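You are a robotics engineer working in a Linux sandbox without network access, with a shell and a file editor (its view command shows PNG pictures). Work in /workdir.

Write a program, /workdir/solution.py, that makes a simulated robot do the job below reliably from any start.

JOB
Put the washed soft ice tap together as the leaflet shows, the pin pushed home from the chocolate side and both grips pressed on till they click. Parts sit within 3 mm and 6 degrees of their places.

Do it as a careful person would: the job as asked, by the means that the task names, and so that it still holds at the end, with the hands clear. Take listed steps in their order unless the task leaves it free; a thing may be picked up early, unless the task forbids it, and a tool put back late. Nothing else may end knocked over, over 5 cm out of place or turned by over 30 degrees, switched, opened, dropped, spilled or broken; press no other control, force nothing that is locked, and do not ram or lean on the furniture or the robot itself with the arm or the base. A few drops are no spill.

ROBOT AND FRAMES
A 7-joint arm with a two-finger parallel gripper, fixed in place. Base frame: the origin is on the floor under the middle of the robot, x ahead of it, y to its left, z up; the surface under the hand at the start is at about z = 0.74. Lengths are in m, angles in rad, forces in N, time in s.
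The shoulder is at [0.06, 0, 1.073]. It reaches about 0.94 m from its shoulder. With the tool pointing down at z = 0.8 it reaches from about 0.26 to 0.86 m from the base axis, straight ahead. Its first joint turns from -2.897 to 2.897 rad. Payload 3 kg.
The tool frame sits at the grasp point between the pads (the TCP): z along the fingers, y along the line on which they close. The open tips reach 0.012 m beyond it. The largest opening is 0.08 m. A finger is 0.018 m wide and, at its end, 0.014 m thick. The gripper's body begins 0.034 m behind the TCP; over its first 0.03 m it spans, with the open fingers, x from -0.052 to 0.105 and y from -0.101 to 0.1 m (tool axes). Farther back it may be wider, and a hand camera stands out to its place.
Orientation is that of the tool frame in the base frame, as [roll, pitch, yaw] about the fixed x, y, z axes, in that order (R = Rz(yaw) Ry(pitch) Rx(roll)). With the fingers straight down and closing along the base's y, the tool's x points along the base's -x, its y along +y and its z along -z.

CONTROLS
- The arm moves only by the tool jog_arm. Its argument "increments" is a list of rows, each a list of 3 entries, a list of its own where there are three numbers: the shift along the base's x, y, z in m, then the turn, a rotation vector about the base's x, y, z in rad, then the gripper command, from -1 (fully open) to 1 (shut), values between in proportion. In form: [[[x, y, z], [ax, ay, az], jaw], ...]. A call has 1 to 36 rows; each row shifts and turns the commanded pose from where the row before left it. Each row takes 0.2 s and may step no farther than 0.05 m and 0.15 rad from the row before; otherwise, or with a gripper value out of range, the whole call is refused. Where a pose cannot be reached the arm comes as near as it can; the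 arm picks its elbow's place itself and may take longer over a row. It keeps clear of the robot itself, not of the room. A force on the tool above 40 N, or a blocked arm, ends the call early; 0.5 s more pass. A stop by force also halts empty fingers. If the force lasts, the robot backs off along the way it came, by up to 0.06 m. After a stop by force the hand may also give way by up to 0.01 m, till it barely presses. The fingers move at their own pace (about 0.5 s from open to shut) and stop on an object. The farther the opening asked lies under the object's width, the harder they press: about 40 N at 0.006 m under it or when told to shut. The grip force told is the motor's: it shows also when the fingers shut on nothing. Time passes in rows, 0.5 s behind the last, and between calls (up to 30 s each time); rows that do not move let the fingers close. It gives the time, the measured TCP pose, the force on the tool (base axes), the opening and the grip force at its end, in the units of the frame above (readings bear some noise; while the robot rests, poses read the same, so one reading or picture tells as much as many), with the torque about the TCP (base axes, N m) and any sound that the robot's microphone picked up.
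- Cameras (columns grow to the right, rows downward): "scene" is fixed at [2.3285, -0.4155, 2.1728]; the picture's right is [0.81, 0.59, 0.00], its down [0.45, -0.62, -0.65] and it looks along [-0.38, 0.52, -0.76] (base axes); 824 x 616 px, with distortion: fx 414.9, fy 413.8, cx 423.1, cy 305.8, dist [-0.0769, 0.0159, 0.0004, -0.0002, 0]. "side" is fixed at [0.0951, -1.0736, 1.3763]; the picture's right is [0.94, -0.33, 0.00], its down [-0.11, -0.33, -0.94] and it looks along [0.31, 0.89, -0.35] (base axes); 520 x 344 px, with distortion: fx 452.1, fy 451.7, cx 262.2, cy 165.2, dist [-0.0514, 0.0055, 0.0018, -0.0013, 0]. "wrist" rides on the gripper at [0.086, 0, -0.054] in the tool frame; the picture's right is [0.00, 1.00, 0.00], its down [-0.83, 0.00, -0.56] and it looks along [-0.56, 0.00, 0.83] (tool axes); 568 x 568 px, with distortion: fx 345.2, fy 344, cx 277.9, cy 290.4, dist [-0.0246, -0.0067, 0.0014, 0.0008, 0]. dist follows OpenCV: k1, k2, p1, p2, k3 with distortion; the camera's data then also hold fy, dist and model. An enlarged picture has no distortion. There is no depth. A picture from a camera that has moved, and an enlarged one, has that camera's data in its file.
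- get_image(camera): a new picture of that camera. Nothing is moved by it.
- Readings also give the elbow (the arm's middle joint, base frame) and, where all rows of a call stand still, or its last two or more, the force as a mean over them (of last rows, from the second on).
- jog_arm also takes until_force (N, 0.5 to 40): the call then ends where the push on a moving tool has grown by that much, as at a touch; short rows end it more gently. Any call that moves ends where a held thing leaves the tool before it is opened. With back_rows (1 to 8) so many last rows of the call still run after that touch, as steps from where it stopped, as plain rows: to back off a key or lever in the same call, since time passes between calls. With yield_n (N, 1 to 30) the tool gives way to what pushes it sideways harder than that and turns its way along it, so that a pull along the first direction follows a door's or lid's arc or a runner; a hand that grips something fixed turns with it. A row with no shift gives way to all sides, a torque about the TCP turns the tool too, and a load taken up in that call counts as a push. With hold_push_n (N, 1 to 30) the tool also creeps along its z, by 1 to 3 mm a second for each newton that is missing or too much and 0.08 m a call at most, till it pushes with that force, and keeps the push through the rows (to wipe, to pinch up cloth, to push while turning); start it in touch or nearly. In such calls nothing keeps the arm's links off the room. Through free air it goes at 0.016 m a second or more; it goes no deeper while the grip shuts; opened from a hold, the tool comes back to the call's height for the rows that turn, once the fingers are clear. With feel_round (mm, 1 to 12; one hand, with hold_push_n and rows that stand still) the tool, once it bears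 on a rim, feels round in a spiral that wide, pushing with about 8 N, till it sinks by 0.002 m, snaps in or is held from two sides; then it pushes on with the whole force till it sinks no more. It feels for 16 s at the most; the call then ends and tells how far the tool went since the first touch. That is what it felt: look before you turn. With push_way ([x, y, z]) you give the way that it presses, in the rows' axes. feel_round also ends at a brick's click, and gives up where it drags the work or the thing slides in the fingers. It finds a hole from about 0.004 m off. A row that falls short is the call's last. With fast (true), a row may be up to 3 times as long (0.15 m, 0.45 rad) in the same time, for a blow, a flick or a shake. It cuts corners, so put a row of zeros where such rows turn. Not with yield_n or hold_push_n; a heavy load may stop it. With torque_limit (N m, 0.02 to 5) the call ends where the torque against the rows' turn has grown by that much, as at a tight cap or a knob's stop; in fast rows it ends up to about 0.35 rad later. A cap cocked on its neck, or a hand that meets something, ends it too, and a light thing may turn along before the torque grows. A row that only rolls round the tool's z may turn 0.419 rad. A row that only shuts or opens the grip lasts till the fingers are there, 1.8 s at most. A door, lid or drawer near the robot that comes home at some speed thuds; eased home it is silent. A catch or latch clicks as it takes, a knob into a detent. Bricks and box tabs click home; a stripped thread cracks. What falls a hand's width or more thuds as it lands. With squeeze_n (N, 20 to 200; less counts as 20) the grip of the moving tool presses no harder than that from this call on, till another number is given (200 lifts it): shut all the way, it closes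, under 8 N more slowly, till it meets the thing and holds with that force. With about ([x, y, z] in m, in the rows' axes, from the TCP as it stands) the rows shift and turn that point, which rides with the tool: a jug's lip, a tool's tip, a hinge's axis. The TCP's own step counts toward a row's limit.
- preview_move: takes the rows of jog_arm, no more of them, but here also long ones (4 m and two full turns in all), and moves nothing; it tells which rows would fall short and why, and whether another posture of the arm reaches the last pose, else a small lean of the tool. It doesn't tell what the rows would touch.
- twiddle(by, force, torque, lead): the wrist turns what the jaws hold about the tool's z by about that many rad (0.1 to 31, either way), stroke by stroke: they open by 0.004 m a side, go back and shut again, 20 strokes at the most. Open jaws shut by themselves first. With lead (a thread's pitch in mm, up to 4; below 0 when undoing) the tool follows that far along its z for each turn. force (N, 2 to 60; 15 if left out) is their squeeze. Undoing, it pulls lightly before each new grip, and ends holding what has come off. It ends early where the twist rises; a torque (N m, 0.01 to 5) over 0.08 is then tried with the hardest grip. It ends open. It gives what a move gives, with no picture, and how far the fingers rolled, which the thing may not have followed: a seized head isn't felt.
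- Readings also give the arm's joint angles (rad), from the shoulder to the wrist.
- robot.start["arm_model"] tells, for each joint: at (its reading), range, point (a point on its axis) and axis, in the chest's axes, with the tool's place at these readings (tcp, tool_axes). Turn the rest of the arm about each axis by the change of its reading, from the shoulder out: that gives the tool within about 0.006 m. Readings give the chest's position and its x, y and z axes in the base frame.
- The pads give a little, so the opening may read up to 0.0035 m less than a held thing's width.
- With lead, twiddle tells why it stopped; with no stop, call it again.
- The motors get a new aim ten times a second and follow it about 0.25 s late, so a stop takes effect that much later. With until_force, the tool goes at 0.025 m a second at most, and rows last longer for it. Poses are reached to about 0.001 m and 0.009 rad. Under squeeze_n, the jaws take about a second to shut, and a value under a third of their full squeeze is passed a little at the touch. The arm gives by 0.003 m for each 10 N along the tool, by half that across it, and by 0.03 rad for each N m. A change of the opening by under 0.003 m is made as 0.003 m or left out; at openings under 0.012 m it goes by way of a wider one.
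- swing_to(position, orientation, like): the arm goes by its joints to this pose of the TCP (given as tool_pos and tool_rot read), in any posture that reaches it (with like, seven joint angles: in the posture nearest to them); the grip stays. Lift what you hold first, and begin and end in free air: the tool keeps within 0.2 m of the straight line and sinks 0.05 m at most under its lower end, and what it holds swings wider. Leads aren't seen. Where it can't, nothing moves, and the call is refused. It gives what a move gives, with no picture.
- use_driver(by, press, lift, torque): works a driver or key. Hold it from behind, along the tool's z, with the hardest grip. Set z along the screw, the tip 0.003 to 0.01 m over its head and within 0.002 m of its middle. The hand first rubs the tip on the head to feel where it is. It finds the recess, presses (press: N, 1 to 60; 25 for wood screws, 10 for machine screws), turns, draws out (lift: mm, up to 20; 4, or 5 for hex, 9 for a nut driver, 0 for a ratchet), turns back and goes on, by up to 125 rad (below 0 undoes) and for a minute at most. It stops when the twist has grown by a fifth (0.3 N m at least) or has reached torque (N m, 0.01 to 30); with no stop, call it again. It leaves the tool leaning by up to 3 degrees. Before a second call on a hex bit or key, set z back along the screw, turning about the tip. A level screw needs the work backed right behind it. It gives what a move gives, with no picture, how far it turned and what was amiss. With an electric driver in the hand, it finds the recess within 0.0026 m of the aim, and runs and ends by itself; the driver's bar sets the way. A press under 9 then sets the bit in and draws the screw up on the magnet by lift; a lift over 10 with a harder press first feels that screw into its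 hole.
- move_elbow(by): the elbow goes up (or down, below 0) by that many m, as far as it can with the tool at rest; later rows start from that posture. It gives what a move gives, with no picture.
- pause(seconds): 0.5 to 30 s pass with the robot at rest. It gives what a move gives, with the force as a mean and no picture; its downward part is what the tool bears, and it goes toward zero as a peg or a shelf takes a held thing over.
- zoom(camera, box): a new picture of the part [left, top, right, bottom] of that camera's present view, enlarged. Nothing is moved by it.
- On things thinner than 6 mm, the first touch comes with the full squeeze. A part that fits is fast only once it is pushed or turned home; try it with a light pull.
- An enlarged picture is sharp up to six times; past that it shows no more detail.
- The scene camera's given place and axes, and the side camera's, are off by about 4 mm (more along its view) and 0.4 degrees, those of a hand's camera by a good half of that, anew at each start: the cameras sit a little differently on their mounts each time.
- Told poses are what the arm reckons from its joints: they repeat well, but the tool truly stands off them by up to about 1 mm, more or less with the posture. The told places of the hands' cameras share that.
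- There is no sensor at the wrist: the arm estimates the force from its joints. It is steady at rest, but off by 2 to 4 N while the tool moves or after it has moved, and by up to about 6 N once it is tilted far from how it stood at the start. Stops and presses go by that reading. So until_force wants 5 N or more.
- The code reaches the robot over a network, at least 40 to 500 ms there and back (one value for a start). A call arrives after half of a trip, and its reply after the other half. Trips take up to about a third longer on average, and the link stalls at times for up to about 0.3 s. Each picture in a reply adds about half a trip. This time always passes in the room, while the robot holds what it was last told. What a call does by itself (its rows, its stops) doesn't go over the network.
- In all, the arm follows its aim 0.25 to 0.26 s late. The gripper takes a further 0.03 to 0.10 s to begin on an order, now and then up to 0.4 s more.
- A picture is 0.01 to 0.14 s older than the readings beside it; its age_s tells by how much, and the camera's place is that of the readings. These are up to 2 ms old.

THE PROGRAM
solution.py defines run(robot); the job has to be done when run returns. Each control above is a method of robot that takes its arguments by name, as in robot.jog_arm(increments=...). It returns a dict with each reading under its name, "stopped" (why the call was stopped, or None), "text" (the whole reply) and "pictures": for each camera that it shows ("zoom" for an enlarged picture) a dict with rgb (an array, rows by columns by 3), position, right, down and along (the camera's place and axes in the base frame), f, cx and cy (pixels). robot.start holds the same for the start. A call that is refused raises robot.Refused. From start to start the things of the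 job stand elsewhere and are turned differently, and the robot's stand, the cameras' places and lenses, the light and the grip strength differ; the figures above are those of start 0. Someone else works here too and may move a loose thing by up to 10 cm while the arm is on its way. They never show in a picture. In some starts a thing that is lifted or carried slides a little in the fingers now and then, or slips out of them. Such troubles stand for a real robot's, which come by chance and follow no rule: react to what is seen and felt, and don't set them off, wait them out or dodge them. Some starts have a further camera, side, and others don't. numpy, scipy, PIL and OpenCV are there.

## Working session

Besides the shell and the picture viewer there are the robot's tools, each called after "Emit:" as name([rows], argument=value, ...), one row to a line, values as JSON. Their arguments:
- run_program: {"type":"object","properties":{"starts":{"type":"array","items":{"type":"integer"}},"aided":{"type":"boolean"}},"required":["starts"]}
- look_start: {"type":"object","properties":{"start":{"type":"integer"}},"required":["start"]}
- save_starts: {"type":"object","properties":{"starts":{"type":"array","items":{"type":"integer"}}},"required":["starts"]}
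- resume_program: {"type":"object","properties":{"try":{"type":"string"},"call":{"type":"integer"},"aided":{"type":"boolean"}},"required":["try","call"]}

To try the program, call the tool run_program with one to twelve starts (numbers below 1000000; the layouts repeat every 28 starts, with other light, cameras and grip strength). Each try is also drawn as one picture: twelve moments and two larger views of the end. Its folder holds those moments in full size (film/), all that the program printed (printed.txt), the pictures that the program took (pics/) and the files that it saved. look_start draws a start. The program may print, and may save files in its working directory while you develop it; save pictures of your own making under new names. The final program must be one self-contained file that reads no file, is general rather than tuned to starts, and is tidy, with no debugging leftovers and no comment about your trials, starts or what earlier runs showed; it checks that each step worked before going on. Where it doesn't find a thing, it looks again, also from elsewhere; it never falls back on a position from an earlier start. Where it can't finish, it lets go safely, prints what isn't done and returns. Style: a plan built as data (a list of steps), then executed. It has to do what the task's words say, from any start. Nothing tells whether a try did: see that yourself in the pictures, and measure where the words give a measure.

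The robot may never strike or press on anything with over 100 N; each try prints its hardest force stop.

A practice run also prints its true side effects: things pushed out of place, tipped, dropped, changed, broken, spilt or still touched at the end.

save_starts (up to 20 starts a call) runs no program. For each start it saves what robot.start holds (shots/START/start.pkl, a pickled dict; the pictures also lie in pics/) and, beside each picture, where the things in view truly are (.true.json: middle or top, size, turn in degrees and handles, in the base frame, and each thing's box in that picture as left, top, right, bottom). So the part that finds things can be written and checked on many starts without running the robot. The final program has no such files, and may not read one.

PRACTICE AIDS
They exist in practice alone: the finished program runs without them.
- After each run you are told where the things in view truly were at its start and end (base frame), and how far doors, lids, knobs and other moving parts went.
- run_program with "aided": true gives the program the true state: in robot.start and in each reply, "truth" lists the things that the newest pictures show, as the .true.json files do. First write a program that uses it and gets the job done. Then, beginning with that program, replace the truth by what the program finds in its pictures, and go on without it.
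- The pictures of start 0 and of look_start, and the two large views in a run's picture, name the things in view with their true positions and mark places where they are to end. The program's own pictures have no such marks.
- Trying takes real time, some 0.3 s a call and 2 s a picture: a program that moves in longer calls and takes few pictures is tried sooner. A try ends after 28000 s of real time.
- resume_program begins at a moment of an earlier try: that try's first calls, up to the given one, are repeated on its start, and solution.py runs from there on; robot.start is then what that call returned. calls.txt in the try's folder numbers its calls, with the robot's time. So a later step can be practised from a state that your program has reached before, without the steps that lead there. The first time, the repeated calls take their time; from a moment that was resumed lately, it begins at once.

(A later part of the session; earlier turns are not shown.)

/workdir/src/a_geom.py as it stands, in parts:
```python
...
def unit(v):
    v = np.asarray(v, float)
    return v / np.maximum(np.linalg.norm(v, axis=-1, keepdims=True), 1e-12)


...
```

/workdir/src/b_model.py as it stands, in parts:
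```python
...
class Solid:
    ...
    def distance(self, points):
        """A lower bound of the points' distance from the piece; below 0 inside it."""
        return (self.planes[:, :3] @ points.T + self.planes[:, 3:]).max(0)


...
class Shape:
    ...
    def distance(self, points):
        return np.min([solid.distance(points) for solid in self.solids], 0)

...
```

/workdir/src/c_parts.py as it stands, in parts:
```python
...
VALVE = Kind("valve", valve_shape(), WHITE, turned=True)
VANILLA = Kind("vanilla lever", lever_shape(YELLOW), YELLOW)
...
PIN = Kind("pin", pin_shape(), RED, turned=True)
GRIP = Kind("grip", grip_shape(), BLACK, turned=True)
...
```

```bash
cd /workdir; grep -v "^   [0-9]" runs/022_start18/log.txt | grep -n "" | sed -n '95,190p' | cut -c1-190; ls runs/022_start18 runs/022_start18/pics | head -30; ls runs/022_start18/pics | wc -l
```

```text
95:  fit check_hold q0.92 at[510.4 546.8 832.7] tilt1 d[ 0.3  0.2 -0.2][ 0.3  1.  -0. ] true[-0.4  0.2  0.3]
96:PUT slide the vanilla lever onto its valve cpu51
97:  fit check_hold q0.91 at[478.8 722.6 877.7] tilt1 d[ 0.   0.3 -0.3][ 0.4 -0.5  0.3] true[ 0.2 -0.6  1.3]
98:  fit check_hold q0.91 at[478.8 722.7 877.7] tilt1 d[ 0.1  0.4 -0.3][ 0.4 -0.4  0.3] true[ 0.2 -0.7  1.3]
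99:INSERT slide the vanilla lever onto its valve 0.0 0.022 cpu52
100:  fit check_block q0.90 at[409.  687.5 799.1] tilt0 d[ 0.5  0.3 -0.2][-0.  -0.  -0.1] true[-1.  -0.5  0.9]
101:  miss -> [ 0.5 -0.5 -0.4]
102:PRESS slide the vanilla lever onto its valve 0.0 cpu52
103:  press -> 0.2
104:IS_HOME slide the vanilla lever onto its valve cpu52
105:  fit check_block q0.82 at[408.8 687.3 799. ] tilt0 d[-0.2 -0.2 -0.1][-0.  -0.  -0.1] true[-0.8 -0.3  1. ]
106:  fit is_home q0.92 at[432.8 672.  875.6] tilt0 d[-0.  -0.1 -0.5][-0.3 -0.  -0.3] true[ 0.2 -0.   1.4]
107:  is_home -> True
108:PICK slide the chocolate lever onto its valve cpu52
109:GRASP grasp z[ 0.   -0.5  -0.87] p[ 0.  4. 54.] c0.1 reach z[ 0.37 -0.33 -0.87] c0.7 o30 cpu54
110:  fit grasp q0.92 at[412.2 544.8 778.3] tilt0 d[-0.3 -0.5 -0.2][-0.   0.1  1.6] true[-0.2  0.2  0.7]
111:  fit check_hold q0.93 at[412.  545.2 823.6] tilt0 d[-0.3  0.3 -0.1][-0.1 -0.1  0.1] true[ 0.  -0.2  1.4]
112:  fit check_hold q0.94 at[411.8 545.4 823.1] tilt0 d[-0.4  0.4 -0.6][-0.2 -0.2  0.1] true[ 0.2 -0.4  1.9]
113:PUT slide the chocolate lever onto its valve cpu54
114:  fit check_hold q0.93 at[438.2 760.6 877.5] tilt0 d[ 0.2  0.1 -0.4][-0.1  0.  -0.1] true[-0.2 -0.6  1.5]
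115:  fit check_hold q0.93 at[438.1 760.5 877. ] tilt0 d[ 0.1  0.  -0.8][-0. -0. -0.] true[-0.1 -0.5  2. ]
116:INSERT slide the chocolate lever onto its valve 0.0 0.022 cpu55
117:  fit check_block q0.90 at[409.3 687.8 798.9] tilt0 d[ 0.5  0.6 -0.1][ 0.  -0.  -0.2] true[-1.3 -0.8  1.1]
118:  miss -> [ 0.2 -0.2 -0.4]
119:PRESS slide the chocolate lever onto its valve 0.0 cpu55
120:  press -> -0.3
121:IS_HOME slide the chocolate lever onto its valve cpu55
122:  fit check_block q0.85 at[409.1 687.4 798.7] tilt0 d[-0.1 -0.4 -0.2][-0.   0.   0.2] true[-1.1 -0.4  1.3]
123:  fit is_home q0.90 at[392.1 709.8 875.8] tilt0 d[-0.2 -0.7  0. ][-0.2  0.4 -0.4] true[-0.1  0.2  1.2]
124:  is_home -> True
125:PICK push the pin home from the chocolate side cpu55
126:GRASP grasp z[0.97 0.   0.26] p[ -4.   0. -17.] c0.4 reach z[-0.16  0.2  -0.97] c0.4 o34 cpu56
127:  fit grasp q0.90 at[479.1 436.2 761.3] tilt90 d[-0. -0.  0.][ 0.1 -0.  -0.1] true[-0.1 -0.2  0.7]
128:  fit check_hold q0.89 at[478.1 436.8 806.4] tilt90 d[-0.   0.2  0.3][ 0.2  0.1 -0.2] true[0.9 0.2 0.6]
129:  fit check_hold q0.89 at[477.8 437.3 806.3] tilt90 d[-0.4  0.6  0.2][ 0.2  0.2 -0.2] true[ 1.2 -0.3  0.7]
130:PUT push the pin home from the chocolate side cpu56
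131:  fit check_hold q0.86 at[329.3 791.6 847.8] tilt90 d[ 0.1  0.3 -0.2][ 0.1  0.1 -0. ] true[-0.3 -0.6  0.2]
132:  fit check_hold q0.87 at[329.4 791.5 847.8] tilt90 d[ 0.2  0.2 -0.2][ 0.1  0.1 -0.1] true[-0.4 -0.5  0.2]
133:INSERT push the pin home from the chocolate side 0.0 0.026 cpu57
134:  fit check_block q0.91 at[409.3 687.9 799.6] tilt0 d[0.2 0.5 0.9][0.  0.  0.1] true[-1.3 -0.9  0.4]
135:  miss -> [-0.1 -0.1 -0.1]
136:PRESS push the pin home from the chocolate side 0.0 cpu57
137:  press -> -0.2
138:IS_HOME push the pin home from the chocolate side cpu57
139:  fit check_block q0.90 at[409.  687.8 799.3] tilt0 d[-0.3 -0.1 -0.3][0. 0. 0.] true[-1.  -0.8  0.7]
140:  fit is_home q0.75 at[418.2 708.6 848.2] tilt89 d[ 0.1  0.1 -0.2][-0.4 -0.4  0. ] true[-0.2 -0.6 -0.2]
141:  is_home -> True
142:PICK press a grip onto the vanilla lever cpu58
143:GRASP grasp z[ 0.  0. -1.] p[-0.  0. 19.] c0.0 reach z[ 0.  0. -1.] c0.0 o40 cpu59
144:  fit grasp q0.92 at[200.5 772.  763.1] tilt0 d[ 0.  -0.3  0.1][ 0.1 -0.   0. ] true[ 0.5 -0.   0.9]
145:  fit check_hold q0.93 at[200.9 772.1 807.7] tilt0 d[ 0.1 -0.3 -0.1][ 0. -0. -0.] true[ 0.1 -0.1  1.3]
146:  fit check_hold q0.93 at[200.8 772.1 807.7] tilt0 d[ 0.  -0.3 -0.1][ 0. -0. -0.] true[ 0.2 -0.1  1.3]
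147:PUT press a grip onto the vanilla lever cpu59
148:  fit check_hold q0.88 at[444.  683.9 953.3] tilt0 d[-0.2 -0.1 -0.4][-0. -0. -0.] true[0.  0.1 0.7]
149:  fit check_hold q0.88 at[444.  683.9 953.3] tilt0 d[-0.2 -0.1 -0.5][-0.  0. -0.] true[0.  0.1 0.7]
150:INSERT press a grip onto the vanilla lever 0.0 0.033 cpu59
151:  fit check_block q0.88 at[408.7 687.  799. ] tilt0 d[-0.4 -0.8 -0.3][0.  0.  0.1] true[-0.7 -0.   1. ]
152:  miss -> [-0. -0. -0.]
153:PRESS press a grip onto the vanilla lever 0.0 cpu60
154:  press -> -0.2
155:IS_HOME press a grip onto the vanilla lever cpu60
156:  fit check_block q0.89 at[408.7 687.1 799.2] tilt0 d[0.  0.1 0.2][ 0.   0.  -0.4] true[-0.7 -0.1  0.8]
157:  fit is_home q0.96 at[444.5 683.  918.4] tilt0 d[ 0.7 -0.4  0. ][-0.2  0.1 -0. ] true[-0.5  0.   1.6]
158:  is_home -> True
159:PICK press a grip onto the chocolate lever cpu60
160:GRASP grasp z[ 0.26  0.   -0.97] p[-1.  0. 19.] c0.0 reach z[-0.05  0.25 -0.97] c0.1 o40 cpu60
161:  fit grasp q0.90 at[182.8 719.2 763.1] tilt0 d[ 0.1 -0.  -0.1][-0.2 -0.  -0. ] true[ 0.2 -0.2  0.9]
162:  fit check_hold q0.89 at[182.4 719.  809.2] tilt0 d[-0.1  0.4  0.4][ 0.  -0.1  0. ] true[ 0.6 -0.   0.8]
163:  fit check_hold q0.88 at[182.4 719.2 809.2] tilt0 d[-0.1  0.5  0.3][-0.  -0.1  0. ] true[ 0.6 -0.2  0.8]
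164:PUT press a grip onto the chocolate lever cpu60
165:TROUBLE in put: a move was stopped: the held thing left the tool; the commanded pose is now the measured one
166:RECOVER cpu61
167:SURVEY cpu61
168:MEASURE_BLOCK cpu66
169:FIND_PARTS cpu70
170:EXAMINE grip [257. 635. 751.] cpu72
171:  fit recognise q0.95 at[256.7 634.2 752.3] tilt85 d[-0.1 -1.1  0.6][-4.9 -1.5 -1.8] true[ 0.3  0.8 -0.3]
172:  fit recognise q0.95 at[257.1 634.6 751.5] tilt87 d[ 0.3 -0.7 -0.1][-6.6 -1.8 -2.6] true[-0.1  0.4  0.5]
173:PICK press a grip onto the chocolate lever cpu73
174:GRASP grasp z[ 0.87  0.   -0.5 ] p[-8.  0. 22.] c0.9 reach z[ 0.28 -0.38 -0.88] c0.7 o40 cpu73
175:  fit grasp q0.90 at[257.1 634.3 751.5] tilt87 d[-0.  -0.3 -0. ][-0.1  0.   0.4] true[-0.1  0.7  0.5]
176:  fit check_hold q0.20 at[257.2 634.  795.8] tilt87 d[-0.1  0.2  0. ][0.2 0.1 0. ] true[-0.2  2.  -8.8]
177:  fit check_hold q0.45 at[258.5 635.1 786.1] tilt75 d[ 1.2  1.3 -9.7][11.2  4.   1.9] true[-1.5  0.9  0.9]
178:PUT press a grip onto the chocolate lever cpu73
179:  fit check_hold q0.40 at[403.  722.1 952.7] tilt0 d[ 0.1  0.  -0.5][-0.3  0.1 -0. ] true[-1.  -0.1  0.3]
180:  fit check_hold q0.57 at[406.5 730.6 955.1] tilt14 d[3.5 8.6 2. ][13.  -5.5 -0. ] true[-4.5 -8.6 -2.1]
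181:INSERT press a grip onto the chocolate lever 0.0 0.032 cpu74
182:  fit check_block q0.92 at[409.1 687.8 799.5] tilt0 d[0.3 0.5 0.4][-0.  -0.   0.4] true[-1.1 -0.8  0.5]
183:  miss -> [-0.5  0.2 -0. ]
184:PRESS press a grip onto the chocolate lever 0.0 cpu75
185:  press -> -12.7
186:IS_HOME press a grip onto the chocolate lever cpu75
187:  fit check_block q0.89 at[409.  687.2 799.2] tilt0 d[-0.1 -0.5 -0.2][-0.  -0.  -0.3] true[-1.  -0.2  0.8]
188:  fit is_home q0.37 at[403.6 721.9 924. ] tilt1 d[ 0.6 -0.1  5.6][-0.4  0.3 -0. ] true[ 40.4 -37.9  -4. ]
189:  fit check_block q0.82 at[408.9 687.7 799.3] tilt0 d[-0.1  0.5  0.1][ 0.  -0.  -0.1] true[-0.9 -0.7  0.7]
190:  fit is_home q0.28 at[403.  722.5 926.4] tilt2 d[ 0.  -0.1  7.9][ 1.  -1.2 -0. ] true[ 41.  -38.5  -6.4]
runs/022_start18:
calls.txt
film
film.png
log.txt
pics
printed.txt
solution.py

runs/022_start18/pics:
000_scene.json
000_scene.png
000_side.json
000_side.png
000_wrist.json
000_wrist.png
003_wrist.json
003_wrist.png
006_wrist.json
006_wrist.png
008_wrist.json
008_wrist.png
011_zoom.json
011_zoom.png
013_zoom.json
013_zoom.png
016_zoom.json
016_zoom.png
018_zoom.json
018_zoom.png
524
```

```bash
cd /workdir; grep -n "" runs/022_start18/log.txt | sed -n '/GRASP grasp z\[ 0.87/,/IS_HOME/p' | cut -c1-190 | head -50; grep -v "^   [0-9]" runs/022_start18/log.txt | sed -n '190,235p' | cut -c1-170; python3 - <<'E'
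import glob,json,os
for f in sorted(glob.glob('/workdir/runs/022_start18/pics/*.json')):
    if 'true' in f: continue
    print(os.path.basename(f)[:-5], end=' ')
E
```

```text
83:GRASP grasp z[ 0.87  0.   -0.5 ] p[-6.  0. 76.] c0.3 reach z[ 0.35  0.36 -0.87] c0.3 o40 cpu46
84:   66 154s jog_a 1  p[435.8 714.3 971.1] F[-0.2 -0.2  1. ] w40.3 g0  
85:   67 157s swing 0  p[ 33.1 679.5 814. ] F[-1.5 -0.5  0.9] w40.3 g0  
86:  fit grasp q0.90 at[ 82.2 728.4 751. ] tilt90 d[-0.2 -0.1 -0.2][-0.1  0.3  0.1] true[-0.2 -0.4  1. ]
87:   69 160s jog_a 9 {'until_force': 10} p[ 45.6 691.9 782.7] F[-1.5  0.4  1.5] w40.3 g0  
88:   70 164s jog_a 20 {'until_force': 8} p[ 56.1 702.6 756.9] F[-0.3  0.7  1.7] w40.3 g0  
89:   71 165s jog_a 1  p[ 56.1 702.6 756.9] F[-0.2  0.7  1.8] w22.5 g40  
90:   72 168s jog_a 12 {'until_force': 15} p[ 55.7 702.3 802.6] F[-1.3 -1.5  1.4] w22.5 g40  
91:  fit check_hold q0.93 at[ 81.9 728.5 796.1] tilt90 d[ 0.3  0.2 -0.5][ 0.1 -0.1 -0.1] true[ 0.1 -0.5  0.9]
92:  fit check_hold q0.93 at[ 81.9 728.5 796.1] tilt90 d[ 0.3  0.2 -0.5][ 0.2 -0.2 -0.1] true[ 0.1 -0.5  0.9]
93:PUT drop a valve into the vanilla bore cpu47
94:   74 174s swing 0  p[419.  653.3 982.7] F[ 0.  -1.2  2.5] w22.5 g41  
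95:   75 175s swing 0  p[419.2 653.  942.8] F[-2.9 -1.5  3.3] w22.5 g40  
96:  fit check_hold q0.88 at[420.6 659.5 906. ] tilt0 d[-0.1  0.2  0.2][ 0.2 -0.1  0. ] true[ 0.4 -0.5  1. ]
97:  fit check_hold q0.88 at[420.6 659.5 906. ] tilt0 d[-0.1  0.2  0.2][ 0.2 -0.1  0. ] true[ 0.4 -0.5  1. ]
98:INSERT drop a valve into the vanilla bore 0.0 0.032 cpu47
99:  fit check_block q0.88 at[409.  688.1 799.2] tilt0 d[0.1 0.7 0.3][-0.  -0.  -0.1] true[-1.  -1.1  0.8]
100:   78 178s jog_a 9 {'until_force': 10} p[419.1 653.6 918.3] F[-2.2 -2.5  3.4] w22.5 g40  
101:  miss -> [0. 0. 0.]
102:PRESS drop a valve into the vanilla bore 0.0 cpu47
103:   79 186s jog_a 36 {'until_force': 10} p[419.2 654.1 882.5] F[-1.7 -1.3  2.6] w22.5 g40  
104:   80 191s jog_a 22 {'until_force': 10} p[419.3 654.2 863.5] F[-1.6 -4.4  8.7] w22.5 g40  
105:   81 192s jog_a 1  p[419.3 654.3 863.5] F[-0.7 -3.1  3.5] w22.5 g40  
106:  press -> 0.4
107:   82 193s jog_a 1  p[419.3 654.3 863.5] F[-1.  -3.1  3.2] w31.6 g0  
108:   83 195s jog_a 9  p[410.7 615.5 885.1] F[-2.4 -0.9  2.5] w31.6 g0  
109:IS_HOME drop a valve into the vanilla bore cpu47
348:GRASP grasp z[ 0.87  0.   -0.5 ] p[-8.  0. 22.] c0.9 reach z[ 0.28 -0.38 -0.88] c0.7 o40 cpu73
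349:   251 545s jog_a 1  p[283.1 624.4 898.8] F[ 0.4 -0.6 -1. ] w40.0 g0  
350:   252 547s swing 0  p[235.1 665.6 817.3] F[0.1 2.4 0.5] w40.0 g0  
351:  fit grasp q0.90 at[257.1 634.3 751.5] tilt87 d[-0.  -0.3 -0. ][-0.1  0.   0.4] true[-0.1  0.7  0.5]
352:   254 550s jog_a 9 {'until_force': 10} p[244.6 652.3 786.9] F[ 1.5  2.8 -0.1] w40.0 g0  
353:   255 555s jog_a 20 {'until_force': 8} p[253.6 641.1 760.3] F[1.  1.4 0.4] w40.0 g1  
354:   256 556s jog_a 1  p[253.5 641.1 760.5] F[0.6 1.9 0.4] w23.4 g40  
355:   257 559s jog_a 12 {'until_force': 15} p[253.3 640.4 804.7] F[ 0.4  0.1 -0.3] w21.7 g40  
356:  fit check_hold q0.20 at[257.2 634.  795.8] tilt87 d[-0.1  0.2  0. ][0.2 0.1 0. ] true[-0.2  2.  -8.8]
357:  fit check_hold q0.45 at[258.5 635.1 786.1] tilt75 d[ 1.2  1.3 -9.7][11.2  4.   1.9] true[-1.5  0.9  0.9]
358:PUT press a grip onto the chocolate lever cpu73
359:   259 563s swing 0  p[ 371.1  652.9 1044.2] F[-0.7 -1.2  3.4] w21.3 g40  
360:   260 564s swing 0  p[396.6 706.9 964.6] F[-1.6 -0.7  2.1] w21.3 g40  
361:  fit check_hold q0.40 at[403.  722.1 952.7] tilt0 d[ 0.1  0.  -0.5][-0.3  0.1 -0. ] true[-1.  -0.1  0.3]
362:  fit check_hold q0.57 at[406.5 730.6 955.1] tilt14 d[3.5 8.6 2. ][13.  -5.5 -0. ] true[-4.5 -8.6 -2.1]
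363:INSERT press a grip onto the chocolate lever 0.0 0.032 cpu74
364:  fit check_block q0.92 at[409.1 687.8 799.5] tilt0 d[0.3 0.5 0.4][-0.  -0.   0.4] true[-1.1 -0.8  0.5]
365:   263 567s jog_a 6 {'until_force': 10} p[395.  701.5 948.6] F[-1.1  0.   1.5] w21.3 g40  
366:  miss -> [-0.5  0.2 -0. ]
367:   264 567s jog_a 1  p[393.9 702.7 948.9] F[-0.9 -0.3  1.2] w21.3 g40  
368:PRESS press a grip onto the chocolate lever 0.0 cpu75
369:   265 573s jog_a 24 {'until_force': 32} p[394.2 702.  927.9] F[-1.  -1.7  5.2] w21.1 g40  
370:   266 574s jog_a 1  p[394.2 701.9 927.9] F[-1.3 -1.8  3.7] w21.1 g40  
  fit is_home q0.28 at[403.  722.5 926.4] tilt2 d[ 0.  -0.1  7.9][ 1.  -1.2 -0. ] true[ 41.  -38.5  -6.4]
  fit check_block q0.93 at[408.9 687.5 799.2] tilt0 d[-0.  -0.2 -0.1][ 0.  -0.   0.1] true[-0.9 -0.5  0.8]
  fit is_home q0.22 at[402.8 722.5 923.9] tilt4 d[-0.1  0.2  5.5][ 2.3 -2.6 -0. ] true[ 41.2 -38.5  -3.9]
TROUBLE in is_home: the grip isn't in its seat
RECOVER cpu76
SURVEY cpu76
MEASURE_BLOCK cpu81
FIND_PARTS cpu85
EXAMINE grip [297. 587. 751.] cpu87
  fit recognise q0.50 at[293.6 588.8 751.1] tilt90 d[-3.2  1.5 -0.1][-10.1   7.  112.3] true[0.4 0.2 3.9]
  fit recognise q0.50 at[295.3 589.4 754.1] tilt79 d[-1.5  2.1  2.9][ 0.4 -0.6 15.7] true[-1.3 -0.4  0.9]
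EXAMINE grip [449. 803. 761.] cpu88
  fit recognise q0.27 at[451.1 824.8 760.6] tilt89 d[-3.7  0.5 -1.8][-90.5   3.6  -3.5] true[  -7.1 -140.8  159.4]
EXAMINE grip [153. 347. 761.] cpu89
  fit recognise q0.39 at[145.5 337.6 760.9] tilt91 d[-4.3  2.3  9.7][  0.5  11.9 -95.7] true[148.5 251.4  -5.9]
LOOK_ABOUT 0.5 cpu89
EXAMINE grip [297. 587. 752.] cpu92
  fit recognise q0.51 at[297.4 584.8 751.8] tilt175 d[ 3.6 -2.6 -0.6][-175.8   -1.4   -5.1] true[-3.4  4.2  3.2]
  fit recognise q0.45 at[294.5 589.  753.9] tilt79 d[0.6 1.6 1.5][  1.3 114.6 137.8] true[-0.5  0.   1.1]
EXAMINE grip [365. 691. 751.] cpu94
  fit recognise q0.46 at[365.3 698.  751.4] tilt81 d[0.5 0.6 0.2][ 0.7  0.  -1.5] true[ -71.3 -109.     3.6]
  fit recognise q0.29 at[353.6 693.4 760.8] tilt89 d[-14.2  -3.9   9.9][  -0.2    1.  -175.7] true[ -59.6 -104.4   -5.8]
EXAMINE grip [ 93. 355. 761.] cpu95
  fit recognise q0.49 at[ 95.8 361.3 751.9] tilt100 d[-3.   0.   0.6][-22.  -22.  176.9] true[198.2 227.7   3.1]
  fit recognise q0.31 at[ 94.  363.7 763.5] tilt95 d[10.2 -9.6  2.6][-3.4  3.4  4.1] true[200.  225.3  -8.5]
LOOK_ABOUT 1.0 cpu97
EXAMINE grip [293. 587. 752.] cpu99
  fit recognise q0.62 at[299.2 578.  762.8] tilt175 d[ 3.4 -6.3 10.4][-175.    -0.3   -2.6] true[-5.2 11.  -7.8]
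  fit recognise q0.47 at[297.4 588.8 750.7] tilt101 d[ 1.6  1.5 -1.7][  57.7 -100.5  -83.3] true[-3.4  0.2  4.3]
EXAMINE grip [141. 271. 761.] cpu101
  fit recognise q0.37 at[138.6 261.9 751.5] tilt101 d[ 0.8 -0.4  0.3][ -1.7 -23.   94.8] true[155.4 327.1   3.5]
EXAMINE grip [881. 423. 751.] cpu101
  fit recognise q0.53 at[898.7 433.3 751.6] tilt81 d[26.9 21.9  0.1][  18.9  -22.  -171. ] true[-454.7  250.7  168.4]
  fit recognise q0.35 at[896.4 431.8 752.4] tilt79 d[-2.4 -0.5  1.1][-0.9 -0.5  6.3] true[-452.4  252.2  167.6]
PICK press a grip onto the chocolate lever cpu102
TROUBLE in pick: no grip is to be seen
RECOVER cpu102
SURVEY cpu102
MEASURE_BLOCK cpu108
FIND_PARTS cpu112
EXAMINE grip [297. 587. 751.] cpu113
  fit recognise q0.50 at[294.1 590.2 751.3] tilt100 d[-2.7 -0.2  0.2][-14.6   3.5 168.5] true[-0.1 -1.2  3.7]
  fit recognise q0.51 at[295.3 589.5 754.4] tilt79 d[1.5 2.  3.3][  1.  -11.1  22.6] true[-1.3 -0.5  0.6]
EXAMINE grip [449. 803. 761.] cpu115
  fit recognise q0.24 at[465.6 792.2 760.4] tilt90 d[ -4.2 -17.2  -0.7][   0.1   -0.3 -149.2] true[ -21.6 -108.2  159.6]
EXAMINE grip [409. 651. 752.] cpu115
000_scene 000_side 000_wrist 003_wrist 006_wrist 008_wrist 011_zoom 013_zoom 016_zoom 018_zoom 021_zoom 024_zoom 026_zoom 029_zoom 031_zoom 034_zoom 037_zoom 039_zoom 042_zoom 044_zoom 047_zoom 049_zoom 052_zoom 054_zoom 057_zoom 061_zoom 072_zoom 075_zoom 077_zoom 079_zoom 082_zoom 085_zoom 092_zoom 095_zoom 096_zoom 107_zoom 111_zoom 117_zoom 120_zoom 127_zoom 130_zoom 133_zoom 139_zoom 142_zoom 143_zoom 154_zoom 157_zoom 163_zoom 166_zoom 167_zoom 177_zoom 182_zoom 187_zoom 192_zoom 193_zoom 203_zoom 207_zoom 212_zoom 216_zoom 217_zoom 230_zoom 234_zoom 240_zoom 243_zoom 244_zoom 254_zoom 257_zoom 262_zoom 266_wrist 269_wrist 271_wrist 273_wrist 275_zoom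 277_zoom 279_zoom 282_zoom 285_zoom 287_zoom 289_zoom 292_zoom 298_zoom 301_zoom 302_zoom 311_zoom 313_zoom 316_zoom 319_wrist 321_wrist 323_wrist 325_zoom 327_zoom 329_zoom 332_zoom 335_zoom 337_zoom 339_zoom 342_zoom 344_zoom 346_zoom 348_zoom 351_zoom 353_zoom 355_zoom 357_zoom 360_zoom 362_zoom 364_zoom 366_zoom 368_zoom 371_zoom 373_zoom 375_zoom 377_zoom 379_zoom 381_zoom 383_zoom 386_zoom 388_zoom 390_zoom 394_zoom 396_zoom 398_wrist 401_wrist 403_wrist 405_wrist 407_zoom 409_zoom 411_zoom 413_zoom 416_zoom 419_zoom 421_zoom 424_zoom 426_zoom 428_zoom 431_zoom 433_zoom 435_zoom 437_zoom 439_zoom 441_zoom 444_zoom 447_zoom 450_zoom 453_zoom 456_zoom 458_zoom 460_zoom 462_zoom 464_zoom 466_zoom 469_zoom 471_zoom 473_zoom 477_zoom 479_zoom 481_wrist 484_wrist 486_wrist 488_wrist 490_zoom 492_zoom 494_zoom 496_zoom 499_zoom 502_zoom 504_zoom 507_zoom 509_zoom 511_zoom 513_zoom 515_zoom 517_zoom 519_zoom 521_zoom 523_zoom 526_zoom 528_zoom 532_zoom 535_zoom 537_zoom 540_zoom 542_zoom 544_zoom 546_zoom 548_zoom 550_zoom 553_zoom 555_zoom 557_zoom 560_zoom 562_zoom 564_wrist 568_wrist 570_wrist 572_wrist 574_zoom 576_zoom 578_zoom 580_zoom 583_zoom 585_zoom 587_zoom 590_zoom 592_zoom 595_zoom 597_zoom 599_zoom 601_zoom 603_zoom 605_zoom 608_zoom 610_zoom 612_zoom 614_zoom 617_zoom 619_zoom 621_zoom 623_zoom 625_zoom 627_zoom 629_zoom 632_zoom 635_zoom 637_zoom 639_zoom 641_wrist 644_wrist 646_wrist 648_wrist 650_zoom 652_zoom 654_zoom 656_zoom 659_zoom 661_zoom 663_zoom 666_zoom 669_zoom 671_zoom 673_zoom 675_zoom 677_zoom 679_zoom 681_zoom 684_zoom 686_zoom 689_zoom 692_zoom 694_zoom 697_zoom 699_zoom 701_zoom 703_zoom 705_zoom 707_zoom 711_zoom 713_zoom 715_zoom 717_zoom 719_zoom 721_wrist 
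```

```bash
cd /workdir; cat mont.py; python3 - <<'E'
from mont import mont
import cv2,numpy as np
P='runs/022_start18/pics/'
ims=[cv2.resize(cv2.imread(P+n+'.png')[::-1,::-1],(380,380)) for n in ['230_zoom','234_zoom','243_zoom','287_zoom','292_zoom','298_zoom','301_zoom','302_zoom','337_zoom','339_zoom','357_zoom','360_zoom']]
cv2.imwrite('v/a.png',np.vstack([np.hstack(ims[i:i+4]) for i in (0,4,8)]))
E
```

```text
import sys,cv2,numpy as np
def mont(files,out,cols,size=None,labels=None):
    ims=[cv2.imread(f) if isinstance(f,str) else f for f in files]
    if size: ims=[cv2.resize(i,size,interpolation=cv2.INTER_AREA if i.shape[1]>size[0] else cv2.INTER_CUBIC) for i in ims]
    h=max(i.shape[0] for i in ims); w=max(i.shape[1] for i in ims)
    rows=(len(ims)+cols-1)//cols
    M=np.zeros((rows*h,cols*w,3),np.uint8)
    for k,i in enumerate(ims):
        i=i.copy()
        if labels: cv2.putText(i,str(labels[k]),(5,20),0,0.6,(0,255,0),2)
        M[k//cols*h:k//cols*h+i.shape[0],k%cols*w:k%cols*w+i.shape[1]]=i
    cv2.imwrite(out,M)
if __name__=='__main__':
    mont(sys.argv[3:],sys.argv[1],int(sys.argv[2]))
```

View /workdir/v/a.png

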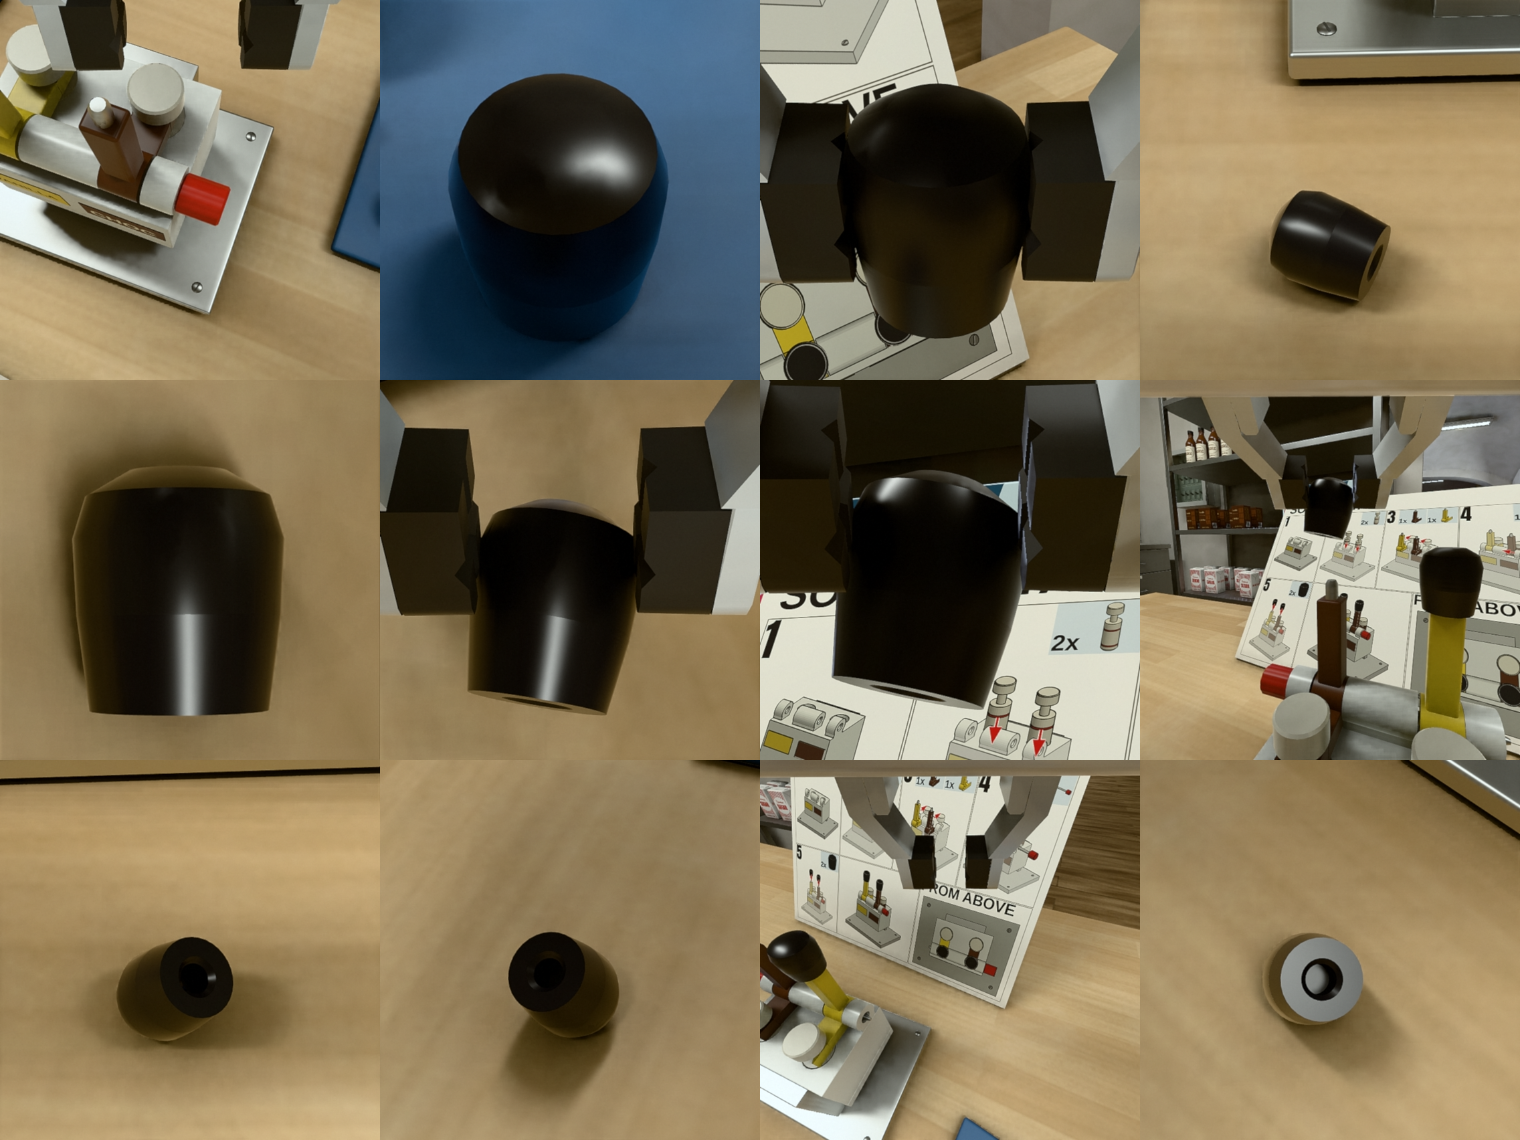

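```bash
cd /workdir; for d in runs/021_start0 runs/022_*; do echo $d; grep "fit check_hold" $d/log.txt | awk 'NR%2==1{a=$3} NR%2==0{printf "%s/%s ", substr(a,2), substr($3,2)}'; echo; done; grep -n "" runs/022_start18/log.txt | sed -n '370,376p' | cut -c1-200; grep -h "fit grasp" runs/022_*/log.txt | awk '{printf "%s ", substr($3,2)}'; echo;  grep -h "fit is_home" runs/022_*/log.txt | awk '{printf "%s ", substr($3,2)}'
```

```text
runs/021_start0
0.94/0.95 0.92/0.92 0.92/0.93 0.91/0.91 0.94/0.94 0.95/0.95 0.92/0.93 0.92/0.91 0.88/0.90 0.91/0.93 0.91/0.91 0.92/0.91 0.94/0.94 0.93/0.93 0.86/0.89 0.94/0.94 0.83/0.84 0.91/0.91 0.74/0.82 0.78/0.82 0.93/0.94 0.89/0.88 
runs/022_start1
0.91/0.91 0.93/0.93 0.87/0.87 0.82/0.82 0.88/0.88 0.91/0.91 0.87/0.87 0.85/0.85 0.96/0.96 0.95/0.95 0.95/0.95 0.87/0.86 0.84/0.84 0.95/0.96 0.93/0.94 0.90/0.89 0.88/0.88 0.87/0.88 
runs/022_start11
0.96/0.96 0.90/0.90 0.87/0.87 0.87/0.86 0.94/0.94 0.93/0.93 0.94/0.94 0.93/0.93 0.94/0.94 0.94/0.94 0.95/0.94 0.84/0.83 0.89/0.88 0.92/0.92 0.51/0.83 0.35/0.76 0.32/0.75 0.92/0.91 0.80/0.83 
runs/022_start13
0.94/0.95 0.89/0.90 0.91/0.91 0.89/0.89 0.83/0.94 0.94/0.94 0.89/0.89 0.94/0.94 0.91/0.91 0.92/0.92 0.81/0.82 0.87/0.86 0.90/0.90 0.85/0.85 0.91/0.91 0.91/0.90 0.79/0.82 0.69/0.77 0.94/0.94 0.93/0.93 0.91/0.91 0.90/0.90 
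runs/022_start18
0.93/0.93 0.88/0.88 0.86/0.86 0.93/0.92 0.88/0.89 0.88/0.88 0.93/0.92 0.91/0.91 0.93/0.94 0.93/0.93 0.89/0.89 0.86/0.87 0.93/0.93 0.88/0.88 0.89/0.88 0.20/0.45 0.40/0.57 
runs/022_start2
0.96/0.95 0.92/0.92 0.86/0.86 0.91/0.91 0.85/0.85 0.86/0.86 0.77/0.80 0.85/0.83 0.87/0.87 0.86/0.86 0.93/0.95 0.94/0.94 0.93/0.94 0.87/0.87 0.83/0.86 0.81/0.84 0.89/0.91 0.92/0.93 0.82/0.93 0.93/0.94 
runs/022_start8
0.96/0.95 0.91/0.91 0.88/0.88 0.88/0.88 0.91/0.91 0.91/0.92 0.92/0.92 0.93/0.93 0.94/0.94 0.94/0.92 0.93/0.93 0.92/0.91 0.84/0.83 0.85/0.84 0.96/0.96 0.89/0.89 0.95/0.95 0.93/0.93 
370:   266 574s jog_a 1  p[394.2 701.9 927.9] F[-1.3 -1.8  3.7] w21.1 g40  
371:   267 575s jog_a 15 {'until_force': 32} p[393.4 701.5 921.4] F[-2.  -1.   0.3] w0.0 g32 stopped in row 6: the held thing left the tool; the commanded pose is now the measured one {'heard': 'thud'
372:  press -> -12.7
373:   268 576s jog_a 1  p[393.5 701.5 921.5] F[-2.  -1.   0.3] w32.1 g0  
374:   269 579s jog_a 9  p[383.6 678.9 958.9] F[-0.9  0.2  2.6] w32.1 g0  
375:IS_HOME press a grip onto the chocolate lever cpu75
376:   270 581s swing 0  p[ 386.   684.3 1010.7] F[ 1.3 -0.2 -1.9] w32.1 g0  
0.91 0.95 0.93 0.96 0.95 0.89 0.92 0.88 0.90 0.87 0.89 0.94 0.95 0.96 0.94 0.93 0.91 0.88 0.95 0.90 0.90 0.89 0.53 0.91 0.91 0.85 0.85 0.92 0.87 0.92 0.94 0.90 0.92 0.96 0.95 0.92 0.90 0.92 0.90 0.90 0.86 0.88 0.96 0.93 0.92 0.95 0.92 0.90 0.89 0.92 0.93 0.85 0.95 0.91 0.91 0.94 0.96 0.91 0.93 0.94 
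0.86 0.82 0.77 0.81 0.88 0.85 0.90 0.93 0.89 0.90 0.95 0.83 0.91 0.86 0.77 0.85 0.97 0.91 0.87 0.95 0.84 0.85 0.90 0.86 0.84 0.95 0.92 0.84 0.95 0.81 0.75 0.92 0.90 0.75 0.96 0.37 0.28 0.22 0.85 0.92 0.86 0.81 0.73 0.70 0.84 0.97 0.87 0.82 0.96 0.82 0.80 0.89 0.83 0.80 0.92 0.91 0.76 0.96 
```

```bash
cd /workdir; cat > t31.py <<'E'
from dev import *
# stable faces of each part's hull
for kind in (VALVE,VANILLA,PIN,GRIP):
    s=kind.shape
    lo,hi=s.corners.min(0),s.corners.max(0)
    P=np.random.default_rng(0).uniform(lo,hi,(200000,3)); P=P[s.distance(P)<0]; com=P.mean(0)
    h=ConvexHull(s.corners); N=h.equations
    # drop test: for many gravity directions descend the support height
    D=unit(np.random.default_rng(1).normal(size=(3000,3)))
    for it in range(400):
        V=(s.corners-com); k=(D@V.T).argmax(1); v=V[k]; g=v-D*np.sum(v*D,1,keepdims=True)
        D=unit(D-0.02*(1-it/400)*unit(g))
    key=np.degrees(np.arccos(-D[:,2]))[:,None].round(-0) if kind.turned else None
    print(kind.name,com*1000)
    from collections import Counter
    if kind.turned: print(Counter((key[:,0]/2).round()*2).most_common(8))
    else:
        C=Counter(map(tuple,(-D*10).round())); print([(np.array(k)/10,n) for k,n in C.most_common(14)])
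E
python3 t31.py
```

```text
valve [ 0.   -0.03 35.33]
[(np.float64(90.0), 2916), (np.float64(0.0), 43), (np.float64(180.0), 41)]
vanilla lever [-0.02  5.32 12.99]
[(array([-1., -0., -0.]), 1035), (array([ 1., -0., -0.]), 1010), (array([ 0. ,  1. , -0.1]), 429), (array([ 0., -0.,  1.]), 213), (array([-0. , -0.9, -0.5]), 157), (array([-0. ,  0.4,  0.9]), 12), (array([-1. , -0.1, -0.1]), 8), (array([-0.9, -0.3, -0.2]), 6), (array([-1. , -0.2, -0.2]), 6), (array([ 0.4, -0.8, -0.5]), 5), (array([-0.8,  0.6, -0.1]), 4), (array([-0.7,  0.7, -0.1]), 4), (array([-0.6,  0.8, -0.1]), 4), (array([ 0.3, -0.8, -0.5]), 4)]
pin [-0.   -0.01 13.27]
[(np.float64(92.0), 2962), (np.float64(0.0), 38)]
grip [ 0.   -0.02 13.52]
[(np.float64(86.0), 2250), (np.float64(160.0), 383), (np.float64(0.0), 327), (np.float64(180.0), 40)]
```

```bash
cd /workdir; grep -n "" runs/022_start11/log.txt | grep -B9 -A42 "fit check_hold q0.51" | cut -c1-170; grep -B3 -A3 "fit grasp q0.53" runs/022_*/log.txt | cut -c1-200
```

```text
282:   207 455s jog_a 9 {'until_force': 10} p[122.5 741.9 799.6] F[1.2 1.9 0.3] w41.0 g0  
283:   208 460s jog_a 20 {'until_force': 8} p[122.1 741.7 769.4] F[1.7 2.4 0.5] w41.0 g0  
284:   209 460s jog_a 1  p[122.1 741.7 769.2] F[1.9 1.6 0.8] w23.8 g23  
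285:   210 464s jog_a 12 {'until_force': 15} p[122.1 741.7 815. ] F[ 0.8  0.8 -1. ] w23.8 g24  
286:  fit check_hold q0.92 at[121.6 741.6 810. ] tilt0 d[-0.5 -0.  -0.1][-0.1  0.  -0. ] true[ 0.4  0.4 -0. ]
287:  fit check_hold q0.92 at[121.6 741.6 810. ] tilt0 d[-0.5 -0.  -0.1][-0.1  0.1 -0. ] true[ 0.4  0.4 -0. ]
288:PUT press a grip onto the vanilla lever cpu65
289:   212 466s swing 0  p[116.6 682.4 895.2] F[ 1.3  0.7 -0.4] w23.8 g24  
290:   213 467s swing 0  p[422.8 599.9 959.8] F[0.1 1.  0.2] w23.4 g24  
291:  fit check_hold q0.51 at[422.9 600.6 956. ] tilt0 d[0.4 0.3 1.2][ 0.1 -0.1 -0. ] true[-0.9  0.4  1. ]
292:  fit check_hold q0.83 at[422.1 600.5 957.6] tilt0 d[-0.4  0.2  2.7][ 0.1 -0.1 -0. ] true[-0.1  0.5 -0.6]
293:INSERT press a grip onto the vanilla lever 0.0 0.033 cpu65
294:  fit check_block q0.93 at[387.  611.6 800.1] tilt0 d[-0.1  0.3  0.1][-0.  -0.  -0.1] true[-0.  -0.6 -0.1]
295:   216 470s jog_a 8 {'until_force': 10} p[421.9 600.9 936. ] F[0.6 1.9 1.2] w23.4 g24  
296:  miss -> [-0.  0.  0.]
297:PRESS press a grip onto the vanilla lever 0.0 cpu65
298:   217 475s jog_a 24 {'until_force': 32} p[422.1 602.4 922.3] F[ 0.   1.  16.8] w23.4 g24  {'heard': 'snap'}
299:   218 476s jog_a 1  p[421.4 600.9 922.1] F[1.4 2.  1.9] w23.4 g24  
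300:  press -> 0.6
301:   219 477s jog_a 1  p[421.5 600.7 922. ] F[1.1 1.4 1.1] w32.4 g0  
302:   220 480s jog_a 9  p[421.4 600.8 966.6] F[-0.3 -0.5 -0.1] w32.4 g0  
303:IS_HOME press a grip onto the vanilla lever cpu65
304:   221 481s swing 0  p[ 402.9  594.1 1031.2] F[ 1.5 -0.5 -0.3] w32.4 g0  
305:  fit check_block q0.90 at[387.1 611.4 800.3] tilt0 d[ 0.  -0.2  0.2][ 0.  -0.   0.1] true[-0.1 -0.4 -0.3]
306:  fit is_home q0.97 at[421.1 600.9 920.2] tilt0 d[ 0.2 -0.8  0.2][-0.3  0.3  0. ] true[-0.1  0.1 -0.2]
307:  is_home -> True
308:PICK press a grip onto the chocolate lever cpu66
309:GRASP grasp z[-0.87  0.    0.5 ] p[10.  0. 11.] c1.9 reach z[ 0.56  0.04 -0.82] c1.3 o51 cpu94
310:   223 510s jog_a 1  p[ 403.   594.3 1031.4] F[ 1.5 -0.2 -0.2] w50.4 g0  
311:   224 514s swing 0  p[251.3 669.5 896. ] F[ 0.4  1.1 -0.3] w50.4 g0  
312:   225 515s swing 0  p[267.9 727.1 816.1] F[1.2 0.4 1.3] w50.4 g0  
313:  fit grasp q0.95 at[308.  731.3 752.7] tilt87 d[-0.1 -0.4  0.2][-0.1  0.   0.3] true[ 0.   0.7 -0.7]
314:   227 518s jog_a 9 {'until_force': 10} p[288.1 727.3 787.2] F[ 1.7  0.1 -0.6] w50.4 g0  
315:   228 522s jog_a 20 {'until_force': 8} p[304.5 729.5 762.7] F[ 1.7 -0.2  0.7] w50.4 g0  
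316:   229 524s jog_a 1  p[304.6 729.4 762.7] F[ 1.4 -0.1  1. ] w23.0 g24  
317:   230 527s jog_a 12 {'until_force': 15} p[304.8 729.7 807.4] F[ 1.8  0.5 -1.2] w23.0 g24  
318:  fit check_hold q0.35 at[308.6 729.2 797.2] tilt87 d[ 0.  -0.  -0.2][-0.   0.1 -0. ] true[ 3.4  1.8 -0.2]
319:  fit check_hold q0.76 at[311.3 730.6 799.6] tilt66 d[2.7 1.4 2.2][  6.7 -19.5   3.5] true[ 0.7  0.4 -2.6]
320:PUT press a grip onto the chocolate lever cpu94
321:   232 530s swing 0  p[286.5 671.6 887.1] F[ 2.7 -0.4  0.1] w23.0 g24  
322:   233 532s swing 0  p[203.6 426.  792.1] F[ 1.5  0.1 -0.7] w22.0 g21  
323:  fit check_hold q0.32 at[207.1 425.  782.1] tilt87 d[ 0.7 -0.  -0.3][-0.2 -0.6  0. ] true[-0.1 -0.  -5.1]
324:  fit check_hold q0.75 at[207.5 424.6 779.6] tilt88 d[ 1.1 -0.4 -2.8][-0.1 -0.3  0. ] true[-0.5  0.4 -2.6]
325:SET_DOWN 0.032 cpu95
326:   235 534s jog_a 7 {'until_force': 8} p[203.  426.6 773.6] F[ 0.6  0.5 -0.8] w22.0 g21  
327:   236 537s jog_a 20 {'until_force': 6} p[202.7 426.2 768.2] F[ 0.1  0.  -0.2] w22.0 g21 stopped in row 11: the force on the tool changed by as much as was asked; the
328:   237 538s jog_a 1  p[202.7 426.1 768.2] F[ 0.4  0.  -1. ] w32.0 g0  
329:   238 540s jog_a 9  p[194.7 429.6 811.9] F[0.5 0.  0.1] w32.0 g0  
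330:EXAMINE grip [206. 426. 753.] cpu95
331:   239 542s swing 0  p[226.5 405.  900.8] F[ 3.1 -0.3  0.4] w32.0 g0  
332:  fit recognise q0.92 at[199.9 420.7 752.9] tilt87 d[-3.5  4.1 -9.8][-0.7 -3.2 -1.2] true[ 0.1  0.3 -0.9]
333:   241 546s swing 0  p[227.5 476.6 891.4] F[ 1.2 -1.8  2.3] w32.0 g0  
runs/022_start13/log.txt-GRASP grasp z[ 0.26 -0.97  0.  ] p[-1. 27. -5.] c0.8 reach z[-0.25  0.01 -0.97] c0.0 o27 cpu51
runs/022_start13/log.txt-   97 240s jog_a 1  p[529.7 237.5 969.4] F[0.5 1.4 0.1] w26.9 g0  
runs/022_start13/log.txt-   98 243s swing 0  p[659.  133.4 839.8] F[-1.   1.7  1.4] w26.9 g0  
runs/022_start13/log.txt:  fit grasp q0.53 at[640.7 168.8 767.3] tilt88 d[0.6 0.8 0.1][-0.2  0.8 -1. ] true[0.3 0.2 2.7]
runs/022_start13/log.txt-   100 246s jog_a 9 {'until_force': 10} p[651.3 134.7 805.9] F[1.  0.8 2.9] w26.9 g0  
runs/022_start13/log.txt-   101 251s jog_a 20 {'until_force': 8} p[642.9 135.1 777. ] F[0.4 1.8 2.2] w26.9 g0  
runs/022_start13/log.txt-   102 252s jog_a 1  p[643.5 135.6 778.7] F[0.5 0.8 3.6] w10.9 g30  
```

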